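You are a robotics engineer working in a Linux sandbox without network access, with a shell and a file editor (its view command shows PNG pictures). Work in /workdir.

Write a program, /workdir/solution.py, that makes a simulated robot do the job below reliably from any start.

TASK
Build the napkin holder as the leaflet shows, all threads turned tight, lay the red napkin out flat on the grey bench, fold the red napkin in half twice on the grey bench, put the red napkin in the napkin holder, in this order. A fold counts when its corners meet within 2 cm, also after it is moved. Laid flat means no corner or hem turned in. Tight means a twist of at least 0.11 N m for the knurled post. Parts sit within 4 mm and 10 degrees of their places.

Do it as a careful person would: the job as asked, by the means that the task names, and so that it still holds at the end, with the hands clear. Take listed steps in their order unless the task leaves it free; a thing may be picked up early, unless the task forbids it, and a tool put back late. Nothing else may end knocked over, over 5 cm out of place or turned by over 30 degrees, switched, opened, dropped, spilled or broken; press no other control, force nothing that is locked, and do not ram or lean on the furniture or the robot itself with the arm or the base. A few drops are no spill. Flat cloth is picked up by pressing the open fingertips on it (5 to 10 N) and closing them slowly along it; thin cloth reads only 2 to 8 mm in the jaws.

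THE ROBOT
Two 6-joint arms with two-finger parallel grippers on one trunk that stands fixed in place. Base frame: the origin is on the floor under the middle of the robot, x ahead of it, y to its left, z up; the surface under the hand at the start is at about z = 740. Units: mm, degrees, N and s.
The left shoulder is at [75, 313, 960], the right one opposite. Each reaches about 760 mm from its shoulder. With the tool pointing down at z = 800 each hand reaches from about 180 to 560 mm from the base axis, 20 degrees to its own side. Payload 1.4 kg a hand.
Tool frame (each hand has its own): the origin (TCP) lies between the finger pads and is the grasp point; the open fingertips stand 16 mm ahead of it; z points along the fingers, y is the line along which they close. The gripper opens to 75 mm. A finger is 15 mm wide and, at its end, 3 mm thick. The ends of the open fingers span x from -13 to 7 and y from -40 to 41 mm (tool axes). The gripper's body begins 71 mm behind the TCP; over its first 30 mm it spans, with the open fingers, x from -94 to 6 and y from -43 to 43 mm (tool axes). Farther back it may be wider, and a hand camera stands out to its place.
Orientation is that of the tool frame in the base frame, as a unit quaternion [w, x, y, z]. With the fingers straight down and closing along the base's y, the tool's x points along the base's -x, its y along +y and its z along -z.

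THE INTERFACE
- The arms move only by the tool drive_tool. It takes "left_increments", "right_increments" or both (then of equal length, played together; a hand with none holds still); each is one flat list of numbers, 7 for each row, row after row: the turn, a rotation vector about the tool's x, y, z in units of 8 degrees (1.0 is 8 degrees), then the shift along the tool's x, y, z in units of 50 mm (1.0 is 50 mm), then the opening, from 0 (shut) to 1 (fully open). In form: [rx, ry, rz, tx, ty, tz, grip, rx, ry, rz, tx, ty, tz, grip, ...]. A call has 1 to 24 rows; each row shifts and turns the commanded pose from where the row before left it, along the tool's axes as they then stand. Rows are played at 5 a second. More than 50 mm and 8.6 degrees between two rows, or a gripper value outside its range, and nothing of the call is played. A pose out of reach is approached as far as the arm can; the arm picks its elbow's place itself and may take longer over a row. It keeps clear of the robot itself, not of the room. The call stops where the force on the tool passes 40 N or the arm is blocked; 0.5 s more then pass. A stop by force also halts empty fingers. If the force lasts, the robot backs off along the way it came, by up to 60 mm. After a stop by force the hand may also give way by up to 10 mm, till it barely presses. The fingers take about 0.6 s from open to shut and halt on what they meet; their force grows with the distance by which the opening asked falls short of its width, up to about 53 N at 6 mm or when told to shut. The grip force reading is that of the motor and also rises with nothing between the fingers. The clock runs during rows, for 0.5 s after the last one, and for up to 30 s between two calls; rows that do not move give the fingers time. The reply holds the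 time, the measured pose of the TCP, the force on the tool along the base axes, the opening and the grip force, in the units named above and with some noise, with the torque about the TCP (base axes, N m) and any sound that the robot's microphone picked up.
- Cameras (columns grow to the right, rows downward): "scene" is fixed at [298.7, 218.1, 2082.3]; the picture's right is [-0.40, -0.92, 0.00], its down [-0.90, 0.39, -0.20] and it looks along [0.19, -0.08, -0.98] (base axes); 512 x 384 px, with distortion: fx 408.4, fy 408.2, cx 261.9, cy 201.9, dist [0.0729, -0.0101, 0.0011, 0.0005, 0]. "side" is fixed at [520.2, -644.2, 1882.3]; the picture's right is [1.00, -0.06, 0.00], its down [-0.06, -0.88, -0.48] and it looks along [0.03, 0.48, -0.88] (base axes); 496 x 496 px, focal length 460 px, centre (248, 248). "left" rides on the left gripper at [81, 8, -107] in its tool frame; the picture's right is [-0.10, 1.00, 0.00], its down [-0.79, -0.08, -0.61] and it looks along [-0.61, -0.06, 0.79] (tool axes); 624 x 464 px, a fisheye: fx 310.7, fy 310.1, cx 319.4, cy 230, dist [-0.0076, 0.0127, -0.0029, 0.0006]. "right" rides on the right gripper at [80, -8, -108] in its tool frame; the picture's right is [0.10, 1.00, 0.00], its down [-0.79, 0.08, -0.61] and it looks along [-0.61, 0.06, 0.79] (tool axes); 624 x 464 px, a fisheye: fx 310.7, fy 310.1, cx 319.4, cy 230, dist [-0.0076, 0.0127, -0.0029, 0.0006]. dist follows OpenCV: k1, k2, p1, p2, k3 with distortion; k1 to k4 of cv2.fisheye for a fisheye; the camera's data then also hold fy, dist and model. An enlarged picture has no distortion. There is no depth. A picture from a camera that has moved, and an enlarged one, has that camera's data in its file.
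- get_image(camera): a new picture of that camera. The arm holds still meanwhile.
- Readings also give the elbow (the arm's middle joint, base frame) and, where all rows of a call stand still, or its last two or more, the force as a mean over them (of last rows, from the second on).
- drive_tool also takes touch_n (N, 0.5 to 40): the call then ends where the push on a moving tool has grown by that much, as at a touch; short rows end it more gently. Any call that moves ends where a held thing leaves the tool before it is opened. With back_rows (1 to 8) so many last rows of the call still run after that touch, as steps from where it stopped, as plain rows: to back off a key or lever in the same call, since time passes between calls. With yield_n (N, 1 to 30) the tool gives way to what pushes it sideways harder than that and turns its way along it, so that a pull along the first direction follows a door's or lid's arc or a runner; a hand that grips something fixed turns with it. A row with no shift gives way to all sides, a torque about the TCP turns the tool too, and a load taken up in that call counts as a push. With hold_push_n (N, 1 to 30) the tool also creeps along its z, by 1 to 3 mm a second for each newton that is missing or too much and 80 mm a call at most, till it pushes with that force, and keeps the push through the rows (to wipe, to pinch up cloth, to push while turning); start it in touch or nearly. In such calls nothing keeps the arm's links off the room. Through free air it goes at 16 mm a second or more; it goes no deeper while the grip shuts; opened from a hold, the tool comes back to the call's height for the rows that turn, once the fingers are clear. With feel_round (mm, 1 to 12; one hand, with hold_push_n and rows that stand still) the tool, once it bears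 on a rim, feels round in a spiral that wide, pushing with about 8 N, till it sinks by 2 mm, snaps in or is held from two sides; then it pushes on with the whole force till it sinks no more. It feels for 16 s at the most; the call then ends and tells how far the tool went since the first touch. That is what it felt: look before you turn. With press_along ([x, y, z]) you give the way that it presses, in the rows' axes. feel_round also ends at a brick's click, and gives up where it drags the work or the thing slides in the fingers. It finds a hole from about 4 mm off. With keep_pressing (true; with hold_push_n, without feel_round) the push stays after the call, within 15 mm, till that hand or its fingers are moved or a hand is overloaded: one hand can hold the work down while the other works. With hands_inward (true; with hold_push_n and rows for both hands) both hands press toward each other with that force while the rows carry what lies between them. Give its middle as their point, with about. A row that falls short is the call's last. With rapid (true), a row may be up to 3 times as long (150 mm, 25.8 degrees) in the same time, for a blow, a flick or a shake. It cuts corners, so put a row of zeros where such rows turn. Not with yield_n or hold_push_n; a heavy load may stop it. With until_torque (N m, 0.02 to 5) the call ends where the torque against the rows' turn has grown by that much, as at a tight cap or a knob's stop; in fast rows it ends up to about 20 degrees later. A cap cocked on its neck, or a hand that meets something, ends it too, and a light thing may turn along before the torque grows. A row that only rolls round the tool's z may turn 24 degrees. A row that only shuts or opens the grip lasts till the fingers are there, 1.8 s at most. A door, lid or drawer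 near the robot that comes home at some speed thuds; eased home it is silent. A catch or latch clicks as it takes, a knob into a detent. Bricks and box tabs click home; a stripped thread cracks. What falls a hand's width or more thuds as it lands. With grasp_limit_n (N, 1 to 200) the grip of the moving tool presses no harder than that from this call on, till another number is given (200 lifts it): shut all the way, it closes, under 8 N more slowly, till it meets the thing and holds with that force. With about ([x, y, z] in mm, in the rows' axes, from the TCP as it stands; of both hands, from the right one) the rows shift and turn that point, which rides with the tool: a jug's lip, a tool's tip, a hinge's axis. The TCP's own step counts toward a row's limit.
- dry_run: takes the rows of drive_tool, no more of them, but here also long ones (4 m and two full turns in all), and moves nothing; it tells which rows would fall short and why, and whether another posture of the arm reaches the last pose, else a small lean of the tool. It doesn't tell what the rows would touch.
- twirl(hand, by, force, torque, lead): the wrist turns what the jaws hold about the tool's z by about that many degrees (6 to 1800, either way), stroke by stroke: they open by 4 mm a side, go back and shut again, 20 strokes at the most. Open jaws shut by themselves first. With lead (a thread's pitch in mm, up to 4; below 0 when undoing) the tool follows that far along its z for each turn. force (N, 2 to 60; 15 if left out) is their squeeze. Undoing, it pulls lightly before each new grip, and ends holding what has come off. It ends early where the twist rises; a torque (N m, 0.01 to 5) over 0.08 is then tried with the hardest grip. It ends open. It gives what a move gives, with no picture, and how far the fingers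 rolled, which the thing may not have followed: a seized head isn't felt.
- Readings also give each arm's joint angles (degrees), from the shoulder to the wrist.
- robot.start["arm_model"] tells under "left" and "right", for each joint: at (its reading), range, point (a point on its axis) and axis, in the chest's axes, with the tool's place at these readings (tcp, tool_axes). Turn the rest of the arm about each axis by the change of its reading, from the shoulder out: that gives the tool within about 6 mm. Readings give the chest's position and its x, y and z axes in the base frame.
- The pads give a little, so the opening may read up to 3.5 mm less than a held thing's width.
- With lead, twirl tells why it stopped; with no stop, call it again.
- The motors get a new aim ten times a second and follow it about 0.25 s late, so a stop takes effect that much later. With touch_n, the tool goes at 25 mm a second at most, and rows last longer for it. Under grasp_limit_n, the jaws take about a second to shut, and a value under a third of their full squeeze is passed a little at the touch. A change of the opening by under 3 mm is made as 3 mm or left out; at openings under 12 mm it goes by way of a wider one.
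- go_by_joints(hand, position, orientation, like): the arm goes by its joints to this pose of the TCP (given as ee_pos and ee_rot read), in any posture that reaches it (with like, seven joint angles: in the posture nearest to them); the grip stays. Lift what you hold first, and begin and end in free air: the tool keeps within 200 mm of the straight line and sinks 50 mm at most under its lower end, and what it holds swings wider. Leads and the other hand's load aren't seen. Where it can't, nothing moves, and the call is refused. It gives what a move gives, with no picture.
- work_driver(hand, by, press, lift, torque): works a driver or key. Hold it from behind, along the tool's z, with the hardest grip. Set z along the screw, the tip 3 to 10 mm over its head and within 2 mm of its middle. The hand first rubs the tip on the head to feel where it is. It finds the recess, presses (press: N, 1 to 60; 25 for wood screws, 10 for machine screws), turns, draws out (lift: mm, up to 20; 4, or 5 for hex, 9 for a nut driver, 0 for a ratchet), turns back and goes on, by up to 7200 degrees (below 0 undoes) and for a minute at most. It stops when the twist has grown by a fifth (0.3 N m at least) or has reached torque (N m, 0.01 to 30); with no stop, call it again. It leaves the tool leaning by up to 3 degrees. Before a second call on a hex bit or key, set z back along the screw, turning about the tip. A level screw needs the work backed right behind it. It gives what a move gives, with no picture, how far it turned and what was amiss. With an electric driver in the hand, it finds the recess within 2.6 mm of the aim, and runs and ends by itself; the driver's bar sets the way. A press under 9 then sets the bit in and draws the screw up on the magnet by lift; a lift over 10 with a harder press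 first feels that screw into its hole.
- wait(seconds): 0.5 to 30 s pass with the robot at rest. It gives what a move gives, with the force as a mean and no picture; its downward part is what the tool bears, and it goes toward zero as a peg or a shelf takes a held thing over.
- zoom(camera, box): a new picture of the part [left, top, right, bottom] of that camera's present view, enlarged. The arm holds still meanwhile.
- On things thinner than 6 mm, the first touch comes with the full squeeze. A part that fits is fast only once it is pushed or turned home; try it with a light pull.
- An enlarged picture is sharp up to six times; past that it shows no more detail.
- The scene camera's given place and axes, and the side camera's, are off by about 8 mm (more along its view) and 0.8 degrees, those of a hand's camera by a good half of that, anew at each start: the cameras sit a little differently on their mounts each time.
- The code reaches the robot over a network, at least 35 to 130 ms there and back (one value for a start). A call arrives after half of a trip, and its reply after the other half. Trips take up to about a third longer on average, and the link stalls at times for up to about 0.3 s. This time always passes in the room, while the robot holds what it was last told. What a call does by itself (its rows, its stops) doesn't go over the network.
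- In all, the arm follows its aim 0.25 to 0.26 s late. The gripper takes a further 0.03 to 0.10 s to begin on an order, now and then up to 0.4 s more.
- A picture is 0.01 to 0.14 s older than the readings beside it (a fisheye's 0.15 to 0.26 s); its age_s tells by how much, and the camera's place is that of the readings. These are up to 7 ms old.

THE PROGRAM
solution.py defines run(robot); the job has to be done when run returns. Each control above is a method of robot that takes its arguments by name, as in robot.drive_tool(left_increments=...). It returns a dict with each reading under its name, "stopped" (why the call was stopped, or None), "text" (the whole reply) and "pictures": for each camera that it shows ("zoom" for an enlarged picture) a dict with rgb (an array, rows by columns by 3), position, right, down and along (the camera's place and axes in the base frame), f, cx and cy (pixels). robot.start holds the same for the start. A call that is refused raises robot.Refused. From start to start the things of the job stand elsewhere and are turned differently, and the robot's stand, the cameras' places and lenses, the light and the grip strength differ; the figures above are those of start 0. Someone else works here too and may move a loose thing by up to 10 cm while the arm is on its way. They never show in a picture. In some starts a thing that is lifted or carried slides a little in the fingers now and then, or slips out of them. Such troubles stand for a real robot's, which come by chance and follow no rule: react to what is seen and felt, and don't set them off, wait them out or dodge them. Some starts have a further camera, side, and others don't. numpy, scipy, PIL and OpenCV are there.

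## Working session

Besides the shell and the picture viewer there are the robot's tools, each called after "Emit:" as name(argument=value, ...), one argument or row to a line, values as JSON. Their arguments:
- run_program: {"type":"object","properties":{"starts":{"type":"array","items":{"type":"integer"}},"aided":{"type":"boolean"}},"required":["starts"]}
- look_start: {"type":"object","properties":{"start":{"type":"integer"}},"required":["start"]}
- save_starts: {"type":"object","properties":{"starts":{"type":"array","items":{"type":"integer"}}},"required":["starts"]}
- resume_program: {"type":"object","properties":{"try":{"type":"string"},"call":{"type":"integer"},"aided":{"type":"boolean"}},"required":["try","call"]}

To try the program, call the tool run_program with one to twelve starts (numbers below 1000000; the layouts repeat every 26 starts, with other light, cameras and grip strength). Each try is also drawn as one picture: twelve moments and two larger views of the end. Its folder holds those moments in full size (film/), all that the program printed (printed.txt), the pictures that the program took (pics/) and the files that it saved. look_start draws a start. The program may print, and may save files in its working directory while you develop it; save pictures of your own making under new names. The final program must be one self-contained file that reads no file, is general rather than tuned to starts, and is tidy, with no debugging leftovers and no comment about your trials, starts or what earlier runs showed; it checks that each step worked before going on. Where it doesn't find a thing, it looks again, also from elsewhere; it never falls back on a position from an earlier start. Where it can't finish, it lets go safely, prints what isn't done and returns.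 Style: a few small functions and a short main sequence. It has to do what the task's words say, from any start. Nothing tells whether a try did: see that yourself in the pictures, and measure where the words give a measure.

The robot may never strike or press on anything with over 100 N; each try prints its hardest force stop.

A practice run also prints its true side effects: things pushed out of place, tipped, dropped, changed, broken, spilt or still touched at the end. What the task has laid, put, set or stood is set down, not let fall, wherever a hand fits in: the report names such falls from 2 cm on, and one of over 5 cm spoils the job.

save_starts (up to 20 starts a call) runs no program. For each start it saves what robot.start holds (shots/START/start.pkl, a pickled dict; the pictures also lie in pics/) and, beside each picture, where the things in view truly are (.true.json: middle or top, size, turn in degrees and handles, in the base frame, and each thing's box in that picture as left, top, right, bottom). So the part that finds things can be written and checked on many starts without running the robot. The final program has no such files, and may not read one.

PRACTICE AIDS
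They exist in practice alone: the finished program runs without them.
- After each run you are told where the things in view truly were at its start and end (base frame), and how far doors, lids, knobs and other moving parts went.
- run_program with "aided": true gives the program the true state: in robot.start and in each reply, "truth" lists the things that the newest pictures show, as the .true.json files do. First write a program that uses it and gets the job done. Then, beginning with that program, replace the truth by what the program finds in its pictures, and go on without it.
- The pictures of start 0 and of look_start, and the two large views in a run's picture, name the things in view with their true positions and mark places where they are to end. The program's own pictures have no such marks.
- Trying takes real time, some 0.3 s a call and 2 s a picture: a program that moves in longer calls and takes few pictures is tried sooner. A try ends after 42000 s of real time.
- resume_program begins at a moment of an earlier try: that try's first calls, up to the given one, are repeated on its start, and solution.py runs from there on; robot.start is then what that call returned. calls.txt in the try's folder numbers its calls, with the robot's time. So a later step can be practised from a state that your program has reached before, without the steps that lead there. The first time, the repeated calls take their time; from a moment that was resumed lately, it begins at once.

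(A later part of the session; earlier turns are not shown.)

```bash
cd /workdir; df -h . | tail -1; ls runs/*/calls.pkl | wc -l; grep -n "def tone" -A12 src/a_vision.py; cat src/a_zshapes.py | sed -n 1,65p | grep -n -E "BOARD|HOLDER|BENCH|SOCKET|SLOT|STUD" | cut -c1-220; cat dev/devtail.py | cut -c1-200
```

```text
/dev/vda        252G   26G   56G  32% /
231
40:def tone(view, look):
41-    """A picture that is high where the given look is."""
42-    if look not in view.tones:
43-        r, g, b = np.log(cv2.GaussianBlur(view.rgb.astype(np.float32), (0, 0), 0.7) + 20).transpose(2, 0, 1)
44-        colour = 1.3 * np.hypot(r - g, g - b)
45-        view.tones[look] = {"wood": colour, "metal": -colour, "dark": -(r + g + b) / 4 - colour, "teal": (g + b) / 2 - r}[look]
46-    return view.tones[look]
47-
48-
49-class Unknown:
50-    """A pose to be estimated: a guess and its uncertainty along and about its own axes."""
51-
52-    def __init__(self, guess, mm, degrees):
17:BENCH_SIZE = np.array([790.0, 1190.0])
18:HOLDER_HALF, HOLDER_TOP = 142.0, 12.0
19:BOARD_HALF, BOARD_TOP = np.array([75.0, 150.0]), 9.0
20:SOCKET_X, SOCKET_Y, SOCKET_TOP = 131.0, 81.0, 25.0
21:STUD_X, STUD_Y, STUD_TOP = 60.0, 131.0, 22.0
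22:SLOT_Y, SLOT_TOP = -130.5, 25.0
24:HOLDER = ([Solid(box((-HOLDER_HALF, HOLDER_HALF), (-HOLDER_HALF, HOLDER_HALF), (4, HOLDER_TOP)), "wood", hides=False),
25:           Solid(box((-40, 40), (SLOT_Y - 6.5, SLOT_Y + 6.5), (HOLDER_TOP, SLOT_TOP)), "dark")]
26:          + [Solid(rod((x, y, HOLDER_TOP), (x, y, SOCKET_TOP), 8, 8))
27:             for x in (-SOCKET_X, SOCKET_X) for y in (-SOCKET_Y, SOCKET_Y)])
28:STUDS = [Solid(np.r_[rod((x, STUD_Y, HOLDER_TOP), (x, STUD_Y, STUD_TOP - 1), 3), rod((x, STUD_Y, STUD_TOP - 1), (x, STUD_Y, STUD_TOP), 2)], "metal")
29:         for x in (-STUD_X, STUD_X)]
30:RIMS = [Solid(rod((x, y, SOCKET_TOP - 0.3), (x, y, SOCKET_TOP), 6.8), "metal") for x in (-SOCKET_X, SOCKET_X) for y in (-SOCKET_Y, SOCKET_Y)]
31:BOARD = [Solid(box((-BOARD_HALF[0], BOARD_HALF[0]), (-BOARD_HALF[1], BOARD_HALF[1]), (0, BOARD_TOP)), "wood", hides=False)]
32:BOARD += [Solid(rod((x, y, BOARD_TOP), (x, y, 31), 9, 8)) for x in (-35, 35) for y in (-22, 140)]
33:BOARD += [Solid(box((-24, 24), (-135, -121), (BOARD_TOP, 22)))]


import pickle as _pk, time as _tm
np.set_printoptions(precision=1, suppress=True, linewidth=170)
class _Log:
    """dev wrapper: records every call"""
    def __init__(s, robot):
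        s._r = robot; s.start = robot.start; s.Refused = robot.Refused; s.n = 0; s.last = robot.start; s.truth = robot.start.get('truth', [])
        s.f = open('calls.pkl', 'wb'); _pk.dump(('start', {}, robot.start), s.f); s.t0 = _tm.time()
    def __getattr__(s, name):
        def call(**k):
            r = getattr(s._r, name)(**k); s.n += 1; s.last = r
            if 'truth' in r: s.truth = r['truth']
            _pk.dump((name, k, r), s.f); s.f.flush()
            if r.get('stopped'): print('   [%d stopped] %s' % (s.n, r['stopped'][:150]))
            for key in r:
                if 'sound' in key or 'heard' in key: print('   [%d %s] %s' % (s.n, key, r[key]))
            return r
        return call
def things(rig, name):
    return [t for t in rig.robot.truth if t['name'] == name]
class _P(_pk.Pickler):
    def persistent_id(s, o):
        if isinstance(o, _Log): return 'robot'
        if isinstance(o, type) and globals().get(o.__name__) is o: return 'G:' + o.__name__
    def reducer_override(s, o):
        if globals().get(type(o).__name__) is type(o) and not isinstance(o, (_Log, tuple)):
            d = dict(o.__dict__)
            if isinstance(o, View): d['tones'] = {}
            return (object.__new__, (type(o),), d)
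        return NotImplemented
def checkpoint(room, name, extra=None):
    n = room.rig.robot.n
    with open(f'ck_{n}.pkl', 'wb') as f: _P(f).dump((room, extra, n))
    print(f'[checkpoint {name}: call {n}]')
def restore(robot, run, n):
    class U(_pk.Unpickler):
        def persistent_load(s, i): return robot if i == 'robot' else globals()[i[2:]]
    room, extra, robot.n = U(open(f'/workdir/runs/{run}/ck_{n}.pkl', 'rb')).load()
    return room, extra
def keep(view, name):
    cv2.imwrite(name + '.png', view.rgb[..., ::-1])
    d = {k: v for k, v in view.__dict__.items() if k not in ('tones', 'hand')}; d['hand'] = view.hand.name if view.hand else None
    _pk.dump(d, open(name + '.pk', 'wb'))
import os as _os
def start_no(): return int(_os.getcwd().split('start')[-1].split('_')[0])
def surveyed(robot):
    """dev: survey with cache per start number"""
    path = f'/workdir/cache/{start_no()}.pkl'
    room = Room(robot); rig = room.rig
    if _os.path.exists(path):
        d = _pk.load(open(path, 'rb'))
        room.bench, room.holder, room.board, rig.scene_pose = d['room']
        for h in rig.hands: h.offsets, h.base, h.mount = d[h.name]
        for h in rig.hands: h.follow(h.arc(rest_pose(h)) + [rest_pose(h)])
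    else:
        survey(room)
        _pk.dump({'room': (room.bench, room.holder, room.board, rig.scene_pose), **{h.name: (h.offsets, h.base, h.mount) for h in rig.hands}}, open(path, 'wb'))
    robot.get_image(camera='scene')
    t = [t for t in robot.truth if t['name'] == 'napkin holder' and 'centre' in t]
    b = [t for t in robot.truth if t['name'] == 'rail board']
    room.off = np.zeros(3)
    if t: room.off[:2] = (at(room.holder) - t[0]['centre'])[:2] if not b else ((at(room.holder) - t[0]['centre'] + at(room.board) - b[0]['centre']) / 2)[:2]
    return room
def true_corners(room):
    room.rig.robot.get_image(camera='scene')
    n = things(room.rig, 'red napkin')[0]
    return np.array(n['own_corners']) + room.off, n['lies_open']
def see(room, name=None, low=(180, -330), high=(760, 400)):
    rig = room.rig; v = rig.overview()
    if not hasattr(room, 'grey'):
        P = Plan(v, 740, (0, -900), (1000, 600), 10.0); room.grey = np.median(P.logs[P.seen & within(P.points, room.bench, BENCH_SIZE / 2)], 0)
    z = rig.zoom(v, box((low[0], high[0]), (low[1], high[1]), (740,)))
    z.truth = [t for t in rig.robot.truth if t['name'] == 'red napkin']; z.grey = room.grey; z.off = room.off
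    if name: keep(z, name)
    return Cloth(room, z)
def clock(room, what):
    print(f'{what}: sim {room.rig.reply["time"]:.0f} real {_tm.time() - room.rig.robot.t0:.0f} call {room.rig.robot.n}')
import traceback as _tb, builtins as _bi
_logf = open('log.txt', 'w')
def print(*a, **k):
    _bi.print(*a, file=_logf, flush=True)
def say(*a):
    print(*a); _bi.print(*a)
def guard(f):
    def run(robot):
        try: f(_Log(robot))
        except Exception as e:
            print(_tb.format_exc()); say('EXC', repr(e)[:150], [f'{x.name}:{x.lineno}' for x in _tb.extract_tb(e.__traceback__)[-4:]])
    return run
_tn = [0]
def trace(sights, name):
    sights = sights if isinstance(sights, list) else [sights]
    for v in {id(s.view): s.view for s in sights}.values():
        im = v.rgb.copy()
        for s in sights:
            if s.view is not v: continue
            for u in v.pixels(s.contour(4.0)[0]): cv2.circle(im, tuple(int(a * 16) for a in u), 14, (255, 0, 255), -1, cv2.LINE_AA, 4)
            if len(s.rays):
                for u, o in zip(v.pixels(s.rays), np.abs(s.misses()) < 2.5 * s.noise): cv2.circle(im, tuple(int(a * 16) for a in u), 14, (0, 255, 0) if o else (255, 0, 0), -1, cv2.LINE_AA, 4)
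        cv2.putText(im, f'{_tn[0]} {name}', (4, v.size[1] - 8), 0, 0.7, (255, 255, 0), 2)
        cv2.imwrite(f't{_tn[0]:03d}.jpg', im[..., ::-1]); print(f'   t{_tn[0]} {name}'); _tn[0] += 1
def truth_of(room, part):
    name = {'post': 'knurled post', 'rail': 'wire rail'}.get(part.kind.name, part.kind.name)
    c = [t for t in things(room.rig, name) if 'centre' in t]
    if not c: return 'no truth'
    t = min(c, key=lambda t: norm(t['centre'] - part.middle))
    return f"err {part.middle - t['centre'] - getattr(room, 'off', 0)} tilt {np.degrees(np.arccos(part.pose[2, 2])):.0f}/{t['tilt']}"
def truth_at(room, part, seat):
    name = {'post': 'knurled post', 'rail': 'wire rail'}.get(part.kind.name, part.kind.name)
    c = [t for t in things(room.rig, name) if 'centre' in t]; H = [t for t in things(room.rig, 'napkin holder') if 'centre' in t]
    if not c or not H: return 'no truth'
    t = min(c, key=lambda t: norm(t['centre'] - part.middle)); H = flat_pose(*H[0]['centre'][:2], H[0]['yaw'])
    S = min(H @ part.seat @ part.kind.turns, key=lambda s: apart(s, seat)[1])
    return f"E {carry(inv(seat), part.middle) - carry(inv(S), t['centre'])} tilt {np.degrees(np.arccos((inv(seat) @ part.pose)[2, 2])):.0f}/{t['tilt']}"
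```

```bash
cd /workdir; cat src/b_robot.py src/c_plan.py
```

```text
# ---------------------------------------------------------------- moving the arms

JAW_SPAN = 75.0
JOINT_STIFFNESS = np.array([1.2, 1.2, 1.2, 0.3, 0.2, 0.2])  # N m per degree
FLEX = 0.35  # mm per N by which the arm bends beyond its motors


def increments(commands, openings):
    """The rows that lead from each commanded pose to the next."""
    steps = [untwist(inv(a) @ b) for a, b in zip(commands, commands[1:])]
    return [float(v) for step, opening in zip(steps, openings) for v in (*step[3:] / 8, *step[:3] / 50, np.clip(opening / JAW_SPAN, 0, 1))]


class Hand:
    """One arm. Poses are true ones: the motors' readings corrected by `offsets` and `base`."""

    def __init__(self, rig, name, side):
        self.rig, self.name, self.side = rig, name, side
        self.offsets, self.base = np.zeros(6), np.zeros(3)
        self.update(rig.robot.start)
        self.command = self.read.copy()
        self.opening = self.width
        self.mount = inv(self.read) @ View(rig.robot.start["pictures"][name]).pose
        self.part = self.grip = self.grasp = None

    def update(self, reply):
        w, x, y, z = reply[self.name + "_ee_rot"]
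        self.read = pose(reply[self.name + "_ee_pos"], Rotation.from_quat([x, y, z, w]).as_matrix())
        self.width, self.squeeze = reply[self.name + "_grip_width"], reply[self.name + "_grasp_force"]
        self.force = np.array(reply.get(self.name + "_mean force", reply[self.name + "_wrist_force"]))

    def true(self, read):
        q = inverse(self.side, read)
        return moved(forward(self.side, q + self.offsets) @ inv(forward(self.side, q)) @ read, self.base)

    def motors(self, tool):
        """What the motors read at one or many true poses."""
        q = self.joints(tool)
        return forward(self.side, q) @ inv(forward(self.side, q + self.offsets)) @ moved(tool, -self.base)

    def joints(self, tools):
        """Motor angles for one or many true poses."""
        tools = np.array(tools)
        tools[..., :3, 3] -= self.base
        return inverse(self.side, tools) - self.offsets

    def slack(self, tools):
        return joint_slack(self.joints(tools))

    @property
    def pose(self):
        return self.true(self.read)

    @property
    def aim(self):
        return self.true(self.command)

    def line(self, goal, step=45.0, start=None):
        """Poses along the straight way to the goal."""
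        start = self.aim if start is None else start
        length, angle = apart(start, goal)
        count = int(max(1, np.ceil(length / step), np.ceil(angle / 7.5)))
        return [blend(start, goal, (i + 1) / count) for i in range(count)]

    def arc(self, goal, start=None):
        """Poses along the way on which all joints turn evenly."""
        start = self.aim if start is None else start
        q0, q1 = self.joints(start), self.joints(goal)
        count = max(2, int(np.abs(q1 - q0).max() / 7))
        while True:
            path = [moved(forward(self.side, q + self.offsets), self.base) for q in np.linspace(q0, q1, count + 1)]
            steps = np.array([apart(a, b) for a, b in zip(path, path[1:])]).max(0) / [45, 7.5]
            if steps.max() <= 1:
                return path[1:]
            count = max(count + 1, int(count * steps.max()))

    def commands(self, tools):
        """The commanded pose as it stands, and as it has to be for each of some true poses."""
        require(self.slack(tools).min() > -8, f"the {self.name} hand cannot reach {at(tools[-1]).round()}")
        return [self.command, *self.motors(np.array(tools))]

    def command_after(self, commands, reply):
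        """Where a call leaves the commanded pose: after a stop, at the measured one; after a row that fell short, as far on as the rows got."""
        short = re.search(r"(\w+) hand out of reach.*?\(row (\d+):.*?short by ([\d.]+) mm and ([\d.]+) deg", reply["text"])
        if reply["stopped"] or not short and "hand out of reach" in reply["text"]:
            return self.read.copy()
        if not short:
            return commands[-1]
        before, goal = commands[int(short[2]) - 1:][:2]
        lack, step = np.array([(float(short[3]), float(short[4])), apart(before, goal)]) * (1, 3)
        return blend(goal, before, min(1.0, lack @ step / (step @ step + 1e-6)) * (short[1] == self.name))

    def catch_up(self, leeway=(28, 6)):
        """In free air, take the measured pose for the commanded one, if they are farther apart than soft joints explain."""
        if np.any(np.array(apart(self.command, self.read)) > leeway):
            self.command = self.read.copy()

    def follow(self, poses, opening=None, **options):
        opening = self.opening if opening is None else opening
        return self.rig.drive({self: [(p, opening) for p in poses]}, **options)

    def go(self, goal, step=45.0, opening=None, **options):
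        return self.follow(self.line(goal, step), opening, **options)

    def nudge(self, by, step=45.0, **options):
        return self.go(moved(self.aim, by), step, **options)

    def jaws(self, opening, **options):
        """Set the opening and give the fingers time."""
        self.follow([self.aim] * 2, opening, **options)
        return self.width

    def settle(self, goal, within=1.0, tries=5):
        return self.rig.settle({self: goal}, within, tries)

    def corrected(self, goal, gain=0.8, most=18.0):
        """The aim that should bring the soft joints from where they rest to the goal."""
        q = self.joints(self.aim) + gain * (self.joints(goal) - self.joints(self.pose))
        aim = moved(forward(self.side, q + self.offsets), self.base) if joint_slack(q) > 0 else goal
        return aim if apart(aim, goal)[0] < most else goal

    def pushing(self, tool, force, point=(0, 0, 0)):
        """The aim that makes the soft joints bear on something at this pose with a force at a point of the tool."""
        q = self.joints(tool) + self.offsets
        ways = [carry(forward(self.side, q + 0.01 * e) - forward(self.side, q), point) for e in np.eye(6)]
        torques = np.array(ways) @ force / np.radians(0.01) / 1000
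        return moved(forward(self.side, q + torques / JOINT_STIFFNESS), self.base)

    def picture(self):
        return self.mounted(self.rig.picture(self.name))

    def mounted(self, view):
        view.hand, view.tool, view.width = self, self.pose, self.width
        view.pose = view.tool @ self.mount
        return view


class Rig:
    """The robot with both hands and its cameras."""

    def __init__(self, robot):
        self.robot = robot
        self.left, self.right = Hand(self, "left", 1), Hand(self, "right", -1)
        self.hands = (self.left, self.right)
        self.scene_pose = View(robot.start["pictures"]["scene"]).pose
        self.heard = ""

    def other(self, hand):
        return self.left if hand is self.right else self.right

    def update(self, reply):
        for hand in self.hands:
            hand.update(reply)
            if hand.part is not None:
                hand.part.pose = hand.pose @ hand.grasp
        self.reply = reply
        self.heard += reply.get("heard") or ""
        return reply

    def drive(self, paths, **options):
        """Play (pose, opening) pairs for one or both hands; returns why they were cut short, if they were."""
        count = max(len(path) for path in paths.values())
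        paths = {hand: [(hand.aim, None)] + path + path[-1:] * (count - len(path)) for hand, path in paths.items()}
        longest = np.array([47.0, 8.1]) * (3 if options.get("rapid") else 1)
        cuts = np.max([[np.ceil(apart(a, b) / longest + 1e-6).max() for (a, _), (b, _) in zip(path, path[1:])] for path in paths.values()], 0)
        paths = {hand: [(blend(a, b, (i + 1) / n), opening) for (a, _), (b, opening), n in zip(path, path[1:], cuts) for i in range(int(n))]
                 for hand, path in paths.items()}
        for first in range(0, int(cuts.sum()), 24):
            commands = {hand: hand.commands([tool for tool, _ in path[first:first + 24]]) for hand, path in paths.items()}
            openings = {hand: [opening for _, opening in path[first:first + 24]] for hand, path in paths.items()}
            reply = self.update(self.robot.drive_tool(**{hand.name + "_increments": increments(commands[hand], openings[hand]) for hand in paths}, **options))
            for hand in paths:
                hand.command, hand.opening = hand.command_after(commands[hand], reply), openings[hand][-1]
            if reply["stopped"] or "hand out of reach" in reply["text"]:
                return reply["stopped"] or "out of reach"
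        return None

    def settle(self, goals, within=1.0, tries=5):
        """Correct the aims till the hands rest at their goals."""
        for _ in range(tries):
            off = {hand: goal for hand, goal in goals.items()
                   if np.any(np.array(apart(hand.pose, goal)) > [within, 0.5 * within])}
            if not off:
                break
            self.drive({hand: [(p, hand.opening) for p in hand.line(hand.corrected(goal))] for hand, goal in off.items()})

    def picture(self, camera):
        return View(self.robot.get_image(camera=camera)["pictures"][camera])

    def overview(self):
        view = self.picture("scene")
        view.pose = self.scene_pose
        return view

    def zoom(self, view, points, least=80):
        """An enlarged picture of the part of a view that holds the points."""
        pixels = np.clip(view.project(points), 0, view.size)
        half = np.maximum(np.ptp(pixels, axis=0) / 2 + 6, least / 2 * view.size / view.size.max())
        half = np.minimum(half, view.size / 2)
        middle = np.clip((pixels.min(0) + pixels.max(0)) / 2, half, view.size - half)
        corners = [int(round(v)) for v in np.r_[middle - half, middle + half]]
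        camera = view.hand.name if view.hand else "scene"
        near = View(self.robot.zoom(camera=camera, box=corners)["pictures"]["zoom"])
        near.pose, near.hand, near.tool, near.width = view.pose, view.hand, view.tool, view.width
        return near


# ---------------------------------------------------------------- the room, and ways through it

TRUNK = [Block(shift(0, 0, 822), (148, 420, 22), 21), Block(shift(0, 0, 1000), (0, 0, 600), 45)]
TRUNK += [Block(shift(60, y, 900), (0, 0, 80), 68) for y in (-300, 300)]
# Balls on the forearm, the wrist and the tool, which the robot keeps from those of its other arm.
GUARDS = [np.array([(215, 0, 45, 45)]), np.array([(72, 0, -82, 33), (70, 0, -52, 31), (4, 0, -10, 48)]),
          np.array([(-92, -33, -74, 12), (-92, 0, -74, 12), (-92, 33, -74, 12), (-2, 0, -15, 33), (-44, 0, -153, 33), (92, 0, -121, 10)])]


class Room:
    """What is known of the bench and the things on it."""

    def __init__(self, robot):
        self.rig = Rig(robot)
        self.bench = self.holder = self.board = None
        self.parts, self.heap, self.clutter = [], [], []
        self.mishaps, self.chance = 0, np.random.default_rng(0)

    def whims(self, shape):
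        """Random additions to the scores of plans, so that after mishaps other plans get their turn."""
        return self.chance.normal(0, min(self.mishaps, 4), shape)

    def fixtures(self):
        """The bench, and walls that may stand beside and behind it."""
        x, y = BENCH_SIZE / 2
        return [Block(self.bench @ shift(z=-200), (x, y, 200)), Block(self.bench @ shift(y=y + 215), (2000, 200, 2000)),
                Block(self.bench @ shift(x=x + 200), (200, 2000, 2000))]

    def obstacles(self, without=()):
        blocks = self.fixtures() + self.heap + self.clutter
        if self.holder is not None:
            blocks += [Block(self.holder, (HOLDER_HALF, HOLDER_HALF, HOLDER_TOP)), Block(self.board, (*BOARD_HALF, BOARD_TOP))]
            blocks += [capsule(*carry(self.board, [(x, y, 5), (x, y, 24)]), 8) for x in (-35, 35) for y in (-22, 140)]
            blocks += [capsule(*carry(self.holder, [(x, y, 5), (x, y, SOCKET_TOP - 6)]), 7)
                       for x in (-SOCKET_X, SOCKET_X) for y in (-SOCKET_Y, SOCKET_Y)]
            blocks += [Block(self.holder @ shift(y=SLOT_Y), (39, 6, SLOT_TOP)), Block(self.board @ shift(y=-128), (24, 7, 22))]
            blocks += [Block(self.holder @ shift(x, STUD_Y), (0, 0, STUD_TOP - 3), 3) for x in (-STUD_X, STUD_X)]
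            blocks += [Block(self.board @ shift(x, -75), (0, 0, 16), 3) for x in (-41, 41)]
        for part in self.parts:
            if part not in without and part.pose is not None:
                blocks += part.blocks()
        return blocks

    def clearance(self, hand, tools, width=None, without=(), other=None, load=True):
        """For each tool pose, the least distance from the hand and its load to anything else."""
        tools = np.asarray(tools).reshape(-1, 4, 4)
        balls = hand_balls(hand.opening if width is None else width)
        if hand.part is not None and load:
            balls = np.r_[balls, place_balls(hand.grasp, hand.part.balls)]
        points, least = place_balls(tools, balls)[..., :3], trunk_gap(hand, tools, balls)
        for block in self.obstacles([*without, hand.part]):
            near = norm(tools[:, :3, 3] - block.centre) < block.reach + 340
            if near.any():
                least[near] = np.minimum(least[near], (block.distance(points[near]) - balls[:, 3]).min(1))
        partner = self.rig.other(hand)
        if other is not False:
            theirs = arm_balls(partner, partner.aim if other is None else other) + [0, 0, 0, 20]
            theirs = theirs[theirs[:, 3] > 29]
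            least = np.minimum(least, (norm(points[:, balls[:, 3] > 9, None] - theirs[:, :3])
                                       - balls[balls[:, 3] > 9, 3:] - theirs[:, 3]).min((1, 2)))
        return least


def place_balls(poses, balls):
    """Balls carried by one or many poses."""
    centres = balls[:, :3] @ np.swapaxes(poses[..., :3, :3], -1, -2) + poses[..., None, :3, 3]
    return np.concatenate([centres, np.broadcast_to(balls[:, 3:], (*centres.shape[:-1], 1))], -1)


def trunk_gap(hand, tools, balls):
    """The room left to the robot's own trunk, which it keeps clear of by its motors' readings."""
    points = place_balls(hand.motors(tools), balls)[..., :3]
    return np.min([block.distance(points) - balls[:, 3] for block in TRUNK], (0, -1))


def ball_gap(a, b):
    """The least distance from one or many sets of balls to another."""
    return (norm(a[..., None, :3] - b[:, :3]) - a[..., None, 3] - b[:, 3]).min((-1, -2))


def arm_balls(hand, tool, width=None):
    upper, fore, wrist, _ = arm_frames(hand.side, hand.joints(tool))
    links = np.r_[np.linspace(at(upper), at(fore), 5), np.linspace(at(fore), at(wrist), 5)]
    return np.r_[place_balls(tool, hand_balls(hand.opening if width is None else width)), np.c_[links, np.full(10, 64.0)]]


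def arms_apart(tools):
    """The least gap between the two arms at a pose for each: in truth, and as the robot reckons it from its motors."""
    a, b = (arm_balls(hand, tool, 42.0) for hand, tool in tools.items())
    guards = [np.concatenate([*map(place_balls, arm_frames(hand.side, hand.joints(tool))[1:], GUARDS)]) for hand, tool in tools.items()]
    return min(ball_gap(a[a[:, 3] > 7], b[b[:, 3] > 7]), ball_gap(*guards))


def gap_to_partner(hand, tool):
    partner = hand.rig.other(hand)
    return arms_apart({hand: tool, partner: partner.aim})


def route(room, hand, goal, margin):
    """A free way through the air to the goal, as poses."""
    start = hand.aim
    ends = room.clearance(hand, [start, goal])
    best, best_gap = None, -np.inf
    aside, inward, chance = hand.side * 110 * Y + 40 * Z, 60 * Z - 180 * X, room.chance
    ways = [(0, 0, 0), (50 * Z, 50 * Z, 0), (0, 90 * Z, 0), (90 * Z, 0, 0), (110 * Z, 110 * Z, 0), (0, aside, 0), (aside, 0, 0), (aside, aside, 0),
            (-80 * start[:3, 2], 0, 0), (0, -80 * goal[:3, 2], 0), (-80 * start[:3, 2], -80 * goal[:3, 2], 0), (60 * Z, 60 * Z, 1), (0, 0, 1)]
    ways += [(inward, 0, 0), (0, inward, 0), (inward, 0, 1), (0, inward, 1)]
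    ways += [(chance.normal(aside / 3, 60) * (i % 3 != 0), chance.normal(aside / 3, 60) * (i % 3 != 1), i % 2) for i in range(90)]
    for leave, arrive, by_home in ways:
        stops = [moved(start, leave), *[rest_pose(hand)] * by_home, moved(goal, arrive)]
        if np.any(hand.slack(stops) < np.minimum(0.5, hand.slack([start, *[start] * by_home, goal]) - 0.1)):
            continue
        path = hand.line(stops[0]) if np.any(leave) else []
        for a, b in zip(stops, stops[1:]):
            path += hand.arc(b, a)
        path += hand.line(goal, start=stops[-1]) if np.any(arrive) else []
        dense = [blend(a, b, share) for a, b in zip([start] + path, path) for share in (0.5, 1.0)]
        gone = np.array([[apart(p, end)[0] for end in (start, goal)] for p in dense])
        wanted = np.minimum(margin, (ends - 2 + 0.15 * gone).min(1))
        gap = (room.clearance(hand, dense) - wanted).min()
        if gap > best_gap:
            best, best_gap = path, gap
        if gap >= 0:
            break
    if best_gap < 4 - margin:
        raise Mishap(f"no free way for the {hand.name} hand to {at(goal).round()}")
    return best


def travel(room, hand, goal, opening=None):
    """Move a hand through the air; where it is held up, it gives way and tries a wider one."""
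    hand.catch_up()
    for margin in (12, 30, 50):
        path = route(room, hand, goal, margin)
        halted = hand.follow(path + path[-1:], opening)
        if np.all(np.array(apart(hand.pose, goal)) < np.array((9, 2.2)) * (1 if margin == 12 else 1.6)):
            return
        if halted:
            give_way(room, hand)
        else:
            hand.catch_up(0)
    raise Mishap(f"the {hand.name} hand is blocked")


def give_way(room, hand):
    """Shift a hand a little, to where it has more room."""
    def merit(tools):
        return np.minimum(room.clearance(hand, tools), 10 * hand.slack(tools)).sum() + min(gap_to_partner(hand, tools[-1]), 80)

    ways = unit(room.chance.normal(size=(40, 3)))
    hand.follow(list(max(([moved(hand.aim, far * way) for far in (15, 30, 45)] for way in ways), key=merit)))


def rest_pose(hand):
    return shift(290, 340 * hand.side, 960) @ DOWN


def park_pose(room, hand):
    """A pose far to the hand's own side, clear of the walls."""
    for y, yaw in ((470, 30), (470, 0), (445, 0), (420, 0), (395, 0), (370, 0)):
        tool = shift(200, y * hand.side, 980) @ turn(Z, yaw * hand.side) @ DOWN
        balls = place_balls(tool, hand_balls(JAW_SPAN))
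        if min((wall.distance(balls[:, :3]) - balls[:, 3]).min() for wall in room.fixtures()) > 20:
            break
    return tool


def park(room, *hands):
    """Move hands out of the scene camera's way."""
    for hand in hands:
        if apart(hand.aim, park_pose(room, hand))[0] > 15:
            travel(room, hand, park_pose(room, hand))


def attitudes(tilts=(0, 15, 30, 45), step=15):
    """Tool orientations that lean from straight down by the given angles."""
    leans = [np.eye(4)] * (0 in tilts) + [turn(turn(Z, a)[:3, 0], t) for t in tilts if t for a in range(0, 360, 30)]
    return np.array([lean @ turn(Z, yaw) @ DOWN for lean in leans for yaw in range(0, 360, step)])


ATTITUDES = attitudes((0, 15, 30, 45, 60, 75))


def lookouts(room, hand, point, distances, lowest=850.0, gaze=(-0.3, 0, 1)):
    """Free, reachable tool poses whose camera has the point in the open part of its picture."""
    tools = np.concatenate([ATTITUDES] * len(distances))
    sight = np.repeat(distances, len(ATTITUDES))[:, None] * unit(gaze) + at(hand.mount)
    tools[:, :3, 3] = point - np.einsum("nij,nj->ni", tools[:, :3, :3], sight)
    tools = tools[(hand.slack(tools) > 5) & (tools[:, 2, 3] > lowest)]
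    return tools[room.clearance(hand, tools, JAW_SPAN if hand.part is None else None) > 25] if len(tools) else tools


def gaze_of(hand, tools, point):
    return unit(point - (tools @ hand.mount)[..., :3, 3])


def look_at(room, hand, point, distance, along=-Z, lowest=850.0):
    """Move a hand's camera so that it sees the point along about the given direction."""
    for stretch in (1.0, 1.3, 1.7, 2.3):
        tools = lookouts(room, hand, point, [distance * stretch], lowest)
        if len(tools):
            effort = np.abs(hand.joints(tools) - hand.joints(hand.aim)).sum(1)
            travel(room, hand, tools[np.argmax(gaze_of(hand, tools, point) @ unit(along) - effort / 1500)])
            return hand.picture()
    raise Mishap(f"the {hand.name} hand cannot look at {point.round()}")
```

```bash
cd /workdir; python3 build.py >/dev/null; cd dev; cat > ori.py <<'E'
from util import *
import glob, lib, types, os
lib.trace=lambda *a:None
data={}
for d in sorted(glob.glob('/workdir/runs/*/calls.pkl')):
    s=d.split('/')[3].split('start')[1]
    if s in data or not s.isdigit(): continue
    f=open(d,'rb'); cs=[]
    try:
        for i in range(12): cs.append(pickle.load(f))
    except Exception: pass
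    if not cs or cs[0][2].get('time',1)>0: continue
    names=[c[0] for c in cs]
    for i in range(len(cs)-2):
        if names[i:i+3]==['get_image','zoom','zoom'] and 'truth' in cs[i][2]: data[s]=(cs[0][2],cs[i][2],cs[i+1][2],cs[i+2][2]); break
pickle.dump(data,open('/workdir/cache/ori.pk','wb'))
NEW=box(np.linspace(-30,30,13),range(-140,-115,2),(25,45))
for s,(st,sc,z1,z2) in data.items():
    zs=[z1,z2]; out=[]
    rig=types.SimpleNamespace(overview=lambda:View(sc['pictures']['scene']),zoom=lambda v,p:View(zs.pop(0)['pictures']['zoom']))
    room=types.SimpleNamespace(rig=rig,bench=find_bench(View(st['pictures']['scene'])),holder=None,board=None)
    def ori(view,guess,turns,mark,look,before):
        options=[guess@turn(Z,a) for a in turns]
        if look=='teal':
            pl=[t for t in sc['truth']+st['truth'] if t['name']=='name plate']
            if pl: options.sort(key=lambda o:norm(carry(o,(0,-128,20))-pl[0]['centre']))
            for m,k in ((mark,21),(NEW,8)): out.append(np.array([np.sort(sample(tone(view,look),view.project(carry(t,m))[None])[0])[-k:].mean() for t in options]))
        else: out.append(np.sort([np.sort(sample(tone(view,look),view.project(carry(t,mark))[None])[0])[-8:].mean() for t in options])[:1:-1])
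        return options[0]
    lib.oriented=ori; lib.fit=lambda *a:1
    sight_boards(room); print(s,*['%.2f'%(o[0]-o[1]) for o in out],end=' | ')
E
../py ori.py
```

```text
0 1.41 0.61 0.53 | 18 1.40 0.58 0.50 | 21 1.32 0.57 0.52 | 13 1.37 0.63 0.52 | 2 1.46 0.66 0.59 | 9 1.30 0.27 0.45 | 7 0.76 0.57 0.54 | 26 1.57 0.70 0.55 | 27 1.57 0.58 0.54 | 28 0.71 0.67 0.68 | 29 1.09 0.69 0.50 | 30 1.16 0.74 0.58 | 31 1.33 0.54 0.62 | 32 1.57 0.37 0.56 | 33 1.42 0.65 0.55 | 35 1.20 0.44 0.52 | 37 1.04 0.57 0.64 | 39 1.23 0.17 0.49 | 42 1.36 0.46 0.49 | 34 1.06 0.60 0.56 | 36 1.47 0.59 0.57 | 38 1.54 0.47 0.61 | 40 0.99 -0.06 0.55 | 41 1.34 0.69 0.59 | 43 1.37 0.63 0.55 | 45 1.27 0.63 0.54 | 46 0.87 0.66 0.58 | 47 1.44 0.63 0.61 | 48 1.63 0.58 0.74 | 49 1.38 0.65 0.57 | 50 1.10 0.33 0.64 | 106 1.24 0.47 0.58 | 107 1.39 0.60 0.53 | 115 1.00 0.51 0.47 | 132 1.20 0.39 0.61 | 133 1.29 0.67 0.56 | 141 1.33 0.56 0.53 | 54 1.22 0.60 0.52 | 55 1.04 0.59 0.59 | 63 1.24 0.65 0.57 | 80 1.51 0.41 0.55 | 81 1.21 0.63 0.56 | 89 1.25 0.46 0.56 | 158 1.26 0.64 0.58 | 159 1.36 0.67 0.58 | 184 1.25 0.46 0.59 | 185 1.14 0.55 0.52 | 
```

```bash
cd /workdir; ./py - <<'E'
from sub import sub
sub('d_survey.py','[None])[0])[-len(mark) // 3:].mean()','[None])[0])[-8:].mean()')
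sub('d_survey.py','STAND_MARK = box(np.linspace(-30, 30, 7), (-132, -128, -124), (25, 35, 45))','STAND_MARK = box(np.linspace(-30, 30, 13), range(-140, -115, 2), (25, 45))')
from PIL import Image
import numpy as np, glob
from mont import mont
fs=[f'/workdir/runs/154_start45/t{n:03d}.jpg' for n in (21,24,25)]+sorted(glob.glob('/workdir/runs/154_start45/pics/*left*.png'))[11:14]
print(fs)
mont([np.array(Image.open(f).convert('RGB').resize((640,480))) for f in fs],'/workdir/a.png',3,1,[f[-20:] for f in fs])
E
sed -n 23,58p runs/154_start45/log.txt | tr -s ' \n' ' '
```

```text
['/workdir/runs/154_start45/t021.jpg', '/workdir/runs/154_start45/t024.jpg', '/workdir/runs/154_start45/t025.jpg', '/workdir/runs/154_start45/pics/073_left.png', '/workdir/runs/154_start45/pics/112_left.png', '/workdir/runs/154_start45/pics/117_left.png']
 t20 post 0.79 a7 t21 post 0.52 a7 t22 post 0.29 a2 t23 post 0.22 a2 t24 post 0.43 a7 t25 post 0.32 a7 t26 post 0.20 a2 t27 post 0.11 a2 t28 post 0.25 a2 t29 post 0.19 a2 t30 post 0.39 a7 t31 post 0.13 a2 t32 post 0.25 a2 t33 post 0.38 a7 t34 post 0.15 a2 t35 post 0.00 a2 t36 post 0.00 a2 t37 post 0.00 a2 t38 post 0.27 a2 t39 post 0.00 a2 t40 post 0.00 a2 t41 post 0.38 a7 t42 post 0.00 a2 t43 post 0.00 a2 t44 post 0.08 a2 t45 post 0.00 a2 t46 post 0.00 a2 t47 post 0.00 a2 t48 post 0.01 a2 t49 post 0.00 a2 t50 post 0.03 a2 t51 post 0.01 a2 t52 post 0.00 a2 t53 post 0.00 a2 t54 post 0.00 a2 t55 post 0.00 a2 
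```

View /workdir/a.png

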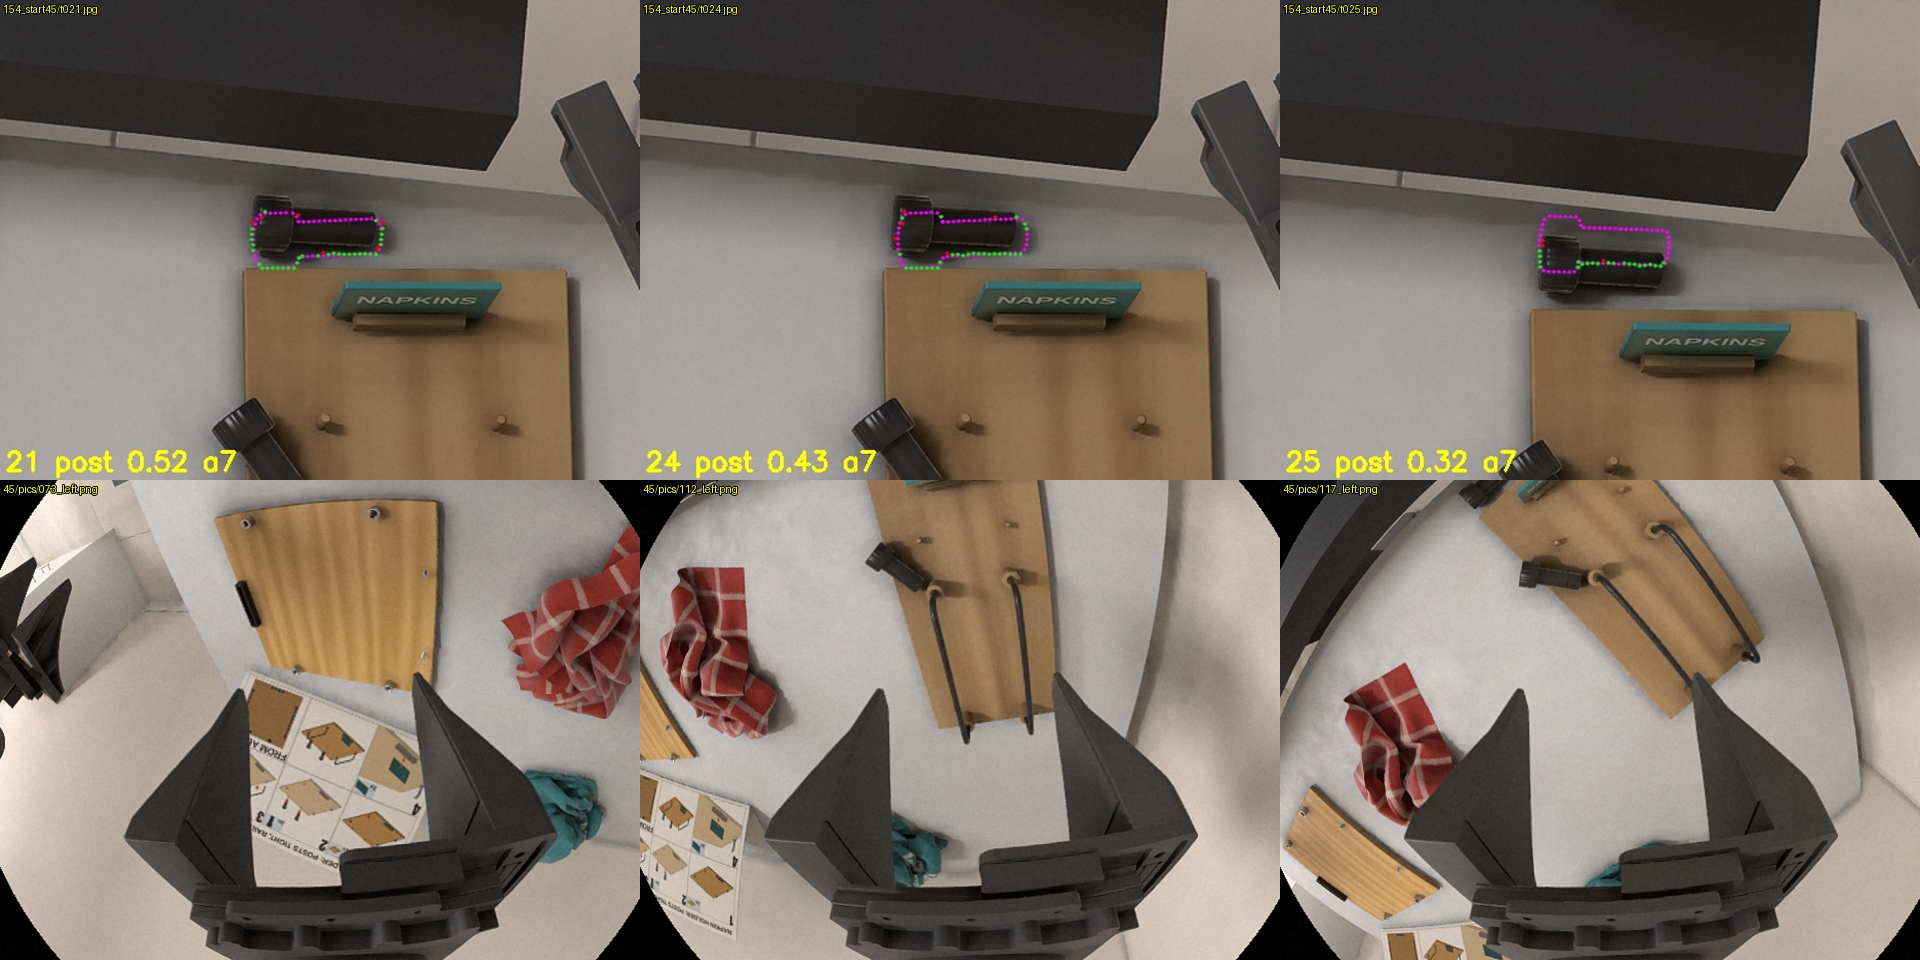

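```bash
cd /workdir/dev; cat > spo.py <<'E'
from util import *
import glob, lib, re
def new(room, plan, look):
    logs = plan.logs - room.grey
    red, yellow, light = logs[..., 0] - logs[..., 1], logs[..., 1] - logs[..., 2], logs.mean(-1)
    shade = np.clip(cv2.morphologyEx(light, cv2.MORPH_CLOSE, disc(20 / plan.cell)), -0.5, 0)
    dark = np.clip(1.8 * shade - 3 * light - 1.3, 0, 1) * np.clip(2.2 - 8 * np.hypot(red, yellow), 0, 1)
    return cv2.morphologyEx(np.float32(dark), cv2.MORPH_CLOSE, disc(3 / plan.cell))
old=lib.likeness
for d in sorted(glob.glob('/workdir/runs/141_*')+glob.glob('/workdir/runs/154_*')):
    run=d.split('/')[-1]; n=int(re.search(r'checkpoint surveyed: call (\d+)',open(d+'/log.txt').read())[1])
    room=ck(run,n); list_parts(room); f=open(d+'/calls.pkl','rb'); cs=[pickle.load(f) for i in range(n+6)]
    z=[c for c in cs[n+1:] if c[0]=='zoom'][0][2]; v=View(z['pictures']['zoom']); v.pose=room.rig.scene_pose
    T=[np.array(t['centre'])+room.off for t in [c for c in cs[n:] if c[0]=='get_image'][0][2]['truth'] if t['name']=='knurled post' and 'centre' in t]
    print(run[9:],end=': ')
    for lib.likeness in (old,new):
        s=spots(room,room.parts[0],v); print(' '.join('%.2f/%.0f'%(l,min(norm((carry(p,POST.middle)-t)[:2]) for t in T)) for l,p in s),end=' | ')
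    print()
E
../py spo.py
```

```text
26: 0.65/3 0.64/2 | 0.68/1 0.67/4 | 
27: 0.80/4 0.42/173 0.33/230 | 0.76/4 | 
28: 0.77/4 0.64/4 0.50/294 | 0.78/4 0.66/3 | 
29: 0.76/3 0.74/4 0.42/48 | 0.81/3 0.81/2 | 
30: 0.79/4 0.78/4 | 0.82/4 0.76/3 | 
31: 0.77/4 0.66/3 | 0.79/4 0.72/4 | 
32: 0.81/3 0.76/1 0.47/331 | 0.85/5 0.76/3 0.35/333 | 
33: 0.77/1 0.74/3 0.30/148 | 0.78/1 0.75/2 | 
35: 0.79/4 0.61/3 0.31/268 | 0.58/2 0.55/3 | 
37: 0.78/4 0.75/2 0.56/397 | 0.84/2 0.76/4 0.33/396 | 
39: 0.78/3 0.60/3 0.51/279 | 0.67/4 0.65/3 | 
42: 0.74/3 0.54/5 0.46/312 | 0.78/3 0.67/3 0.44/42 | 
34: 0.78/2 0.67/4 0.38/84 | 0.80/2 0.74/2 | 
36: 0.80/1 0.66/2 | 0.76/1 0.71/3 | 
38: 0.82/3 0.78/5 | 0.77/3 0.60/5 | 
40: 0.74/2 0.60/3 | 0.51/3 0.48/1 | 
41: 0.79/4 0.66/2 | 0.54/3 0.45/2 | 
43: 0.70/4 0.66/4 | 0.59/3 0.55/4 0.30/34 | 
45: 0.82/3 0.49/11 0.46/11 | 0.82/3 0.68/5 | 
46: 0.82/4 0.80/4 0.41/458 | 0.64/4 0.62/4 | 
47: 0.77/4 0.75/3 | 0.73/3 0.65/2 | 
48: 0.65/3 0.60/3 0.40/35 | 0.77/2 0.70/3 0.44/34 | 
49: 0.82/4 0.70/4 | 0.62/4 0.62/4 0.30/23 | 
50: 0.82/1 0.81/2 0.39/34 | 0.78/2 0.67/2 | 
```

```bash
cd /workdir/dev; sed -i 's/1.8 \* shade - 3 \* light - 1.3/1.6 * shade - 3 * light - 1.05/; s/for lib.likeness in (old,new)/for lib.likeness in (new,)/; s/^    print()//' spo.py; ../py spo.py; echo; cd ..; cat runs/154_start47/story.txt; cat runs/154_start34/story.txt runs/154_start36/story.txt; grep -n -E "drag|sighted|STORY STOW|stopped|heard" runs/154_start47/log.txt | tail -22 | cut -c1-200
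```

```text
26: 0.75/1 0.71/4 | 27: 0.80/4 0.32/173 | 28: 0.78/4 0.67/4 0.36/293 | 29: 0.83/3 0.83/2 | 30: 0.80/4 0.78/4 | 31: 0.81/4 0.74/4 | 32: 0.84/5 0.81/1 0.37/333 | 33: 0.77/1 0.75/3 | 35: 0.74/3 0.63/3 | 37: 0.79/2 0.78/4 0.45/395 | 39: 0.78/4 0.65/3 0.38/279 | 42: 0.74/3 0.62/3 0.31/315 | 34: 0.78/2 0.72/2 | 36: 0.81/1 0.73/3 | 38: 0.83/3 0.76/5 | 40: 0.66/2 0.60/3 | 41: 0.73/4 0.61/2 | 43: 0.68/4 0.66/3 | 45: 0.86/3 0.58/10 0.30/268 | 46: 0.78/4 0.78/4 | 47: 0.79/3 0.77/2 | 48: 0.76/3 0.68/3 0.44/34 | 49: 0.78/4 0.71/4 | 50: 0.82/2 0.78/1 | 
drag BUILT17 1:30 r 2:36 r 3:59 r 4:67 r 5:74 H 6:39 r 7:67 H 8:92 s 9:90 s 10:93 s 11:97 FLAT54 12:97 F 13:(2,4)b1 w* 15:(4,8)b15 T 17:(4,8) F 18:<17> drag [the hands cannot bring the n] 19:<17> drag STOW 20:<35> DONE END | 73min
drag [no free way for the left han] [no free way for the left han] BUILT23 1:23 r 2:40 r 3:74 H 4:97 s 5:99 FLAT34 6:99 F 7:(1,8)b3 w* 9:(2,8)b5 w* 11:(3,8)b7 T 13:(2,8) no F [a pinch did not take] 14:(7,11) no F [a pinch did not take] STOPPED END | 85min
[a rail does not snap in] [a rail has shifted in the ri] [a rail does not come up as i] [a rail does not snap in] [a rail has shifted in the ri] BUILT32 1:29 r 2:59 r 3:61 r 4:61 r 5:67 r 6:74 H 7:95 s 8:97 FLAT61 9:97 F 10:42b-19 no [check_first_fold] 12:42 r 13:44 H 14:80 s 15:93 s 16:95 FLAT81 17:95 F 18:(5,7)b0 w* STOPPED END | 85min
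239:   [666 stopped] stopped in row 3 (right hand): the force on the tool passed its limit at 40 N (the readings are from after the stop); the commanded pose is now the me
242:   [674 stopped] stopped in row 5 (right hand): the held thing left the tool; the commanded pose is now the measured one
246:   [684 stopped] stopped in row 5 (right hand): the force on the tool passed its limit at 42 N (the readings are from after the stop); the commanded pose is now the me
247:   [685 stopped] stopped in row 2 (right hand): the force on the tool passed its limit at 45 N (the readings are from after the stop); the commanded pose is now the me
248:   [686 stopped] stopped in row 3 (right hand): the force on the tool passed its limit at 45 N (the readings are from after the stop); the commanded pose is now the me
252:   [698 heard] pop
330:   [862 stopped] stopped in row 4 (left hand): the held thing left the tool; the commanded pose is now the measured one
364:STORY drag
365:   drag [131.  -76.9  31.5] [ 432.2 -404.2  740. ] -13.627540814117271 [ 425.8 -280.9  740. ] 16.342710097364037
367:   [930 heard] pop
368:   [932 heard] snap
369:   [946 heard] pop
370:   [947 heard] snap
371:   dragged True [ 417.8 -281.9  740. ] 20.175439510295465
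373:   sighted [ 421.3 -285.7  740. ] 18.369596516316758
383:STORY drag
384:   drag [-131.   81.   32.] [ 421.3 -285.7  740. ] 18.369596516316758 [ 495.6 -251.9  740. ] 0.8737583090692522
386:   dragged True [ 495.9 -251.4  740. ] 0.4112839956562427
388:   sighted [ 492.6 -253.7  740. ] -0.04308923122559883
389:STORY STOW
393:   [994 stopped] stopped in row 1 (right hand): the force on the tool passed its limit at 45 N (the readings are from after the stop); the commanded pose is now the me
404:drag BUILT17 1:30 r 2:36 r 3:59 r 4:67 r 5:74 H 6:39 r 7:67 H 8:92 s 9:90 s 10:93 s 11:97 FLAT54 12:97 F 13:(2,4)b1 w* 15:(4,8)b15 T 17:(4,8) F 18:<17> drag [the hands cannot bring the n] 19:<17> 
```

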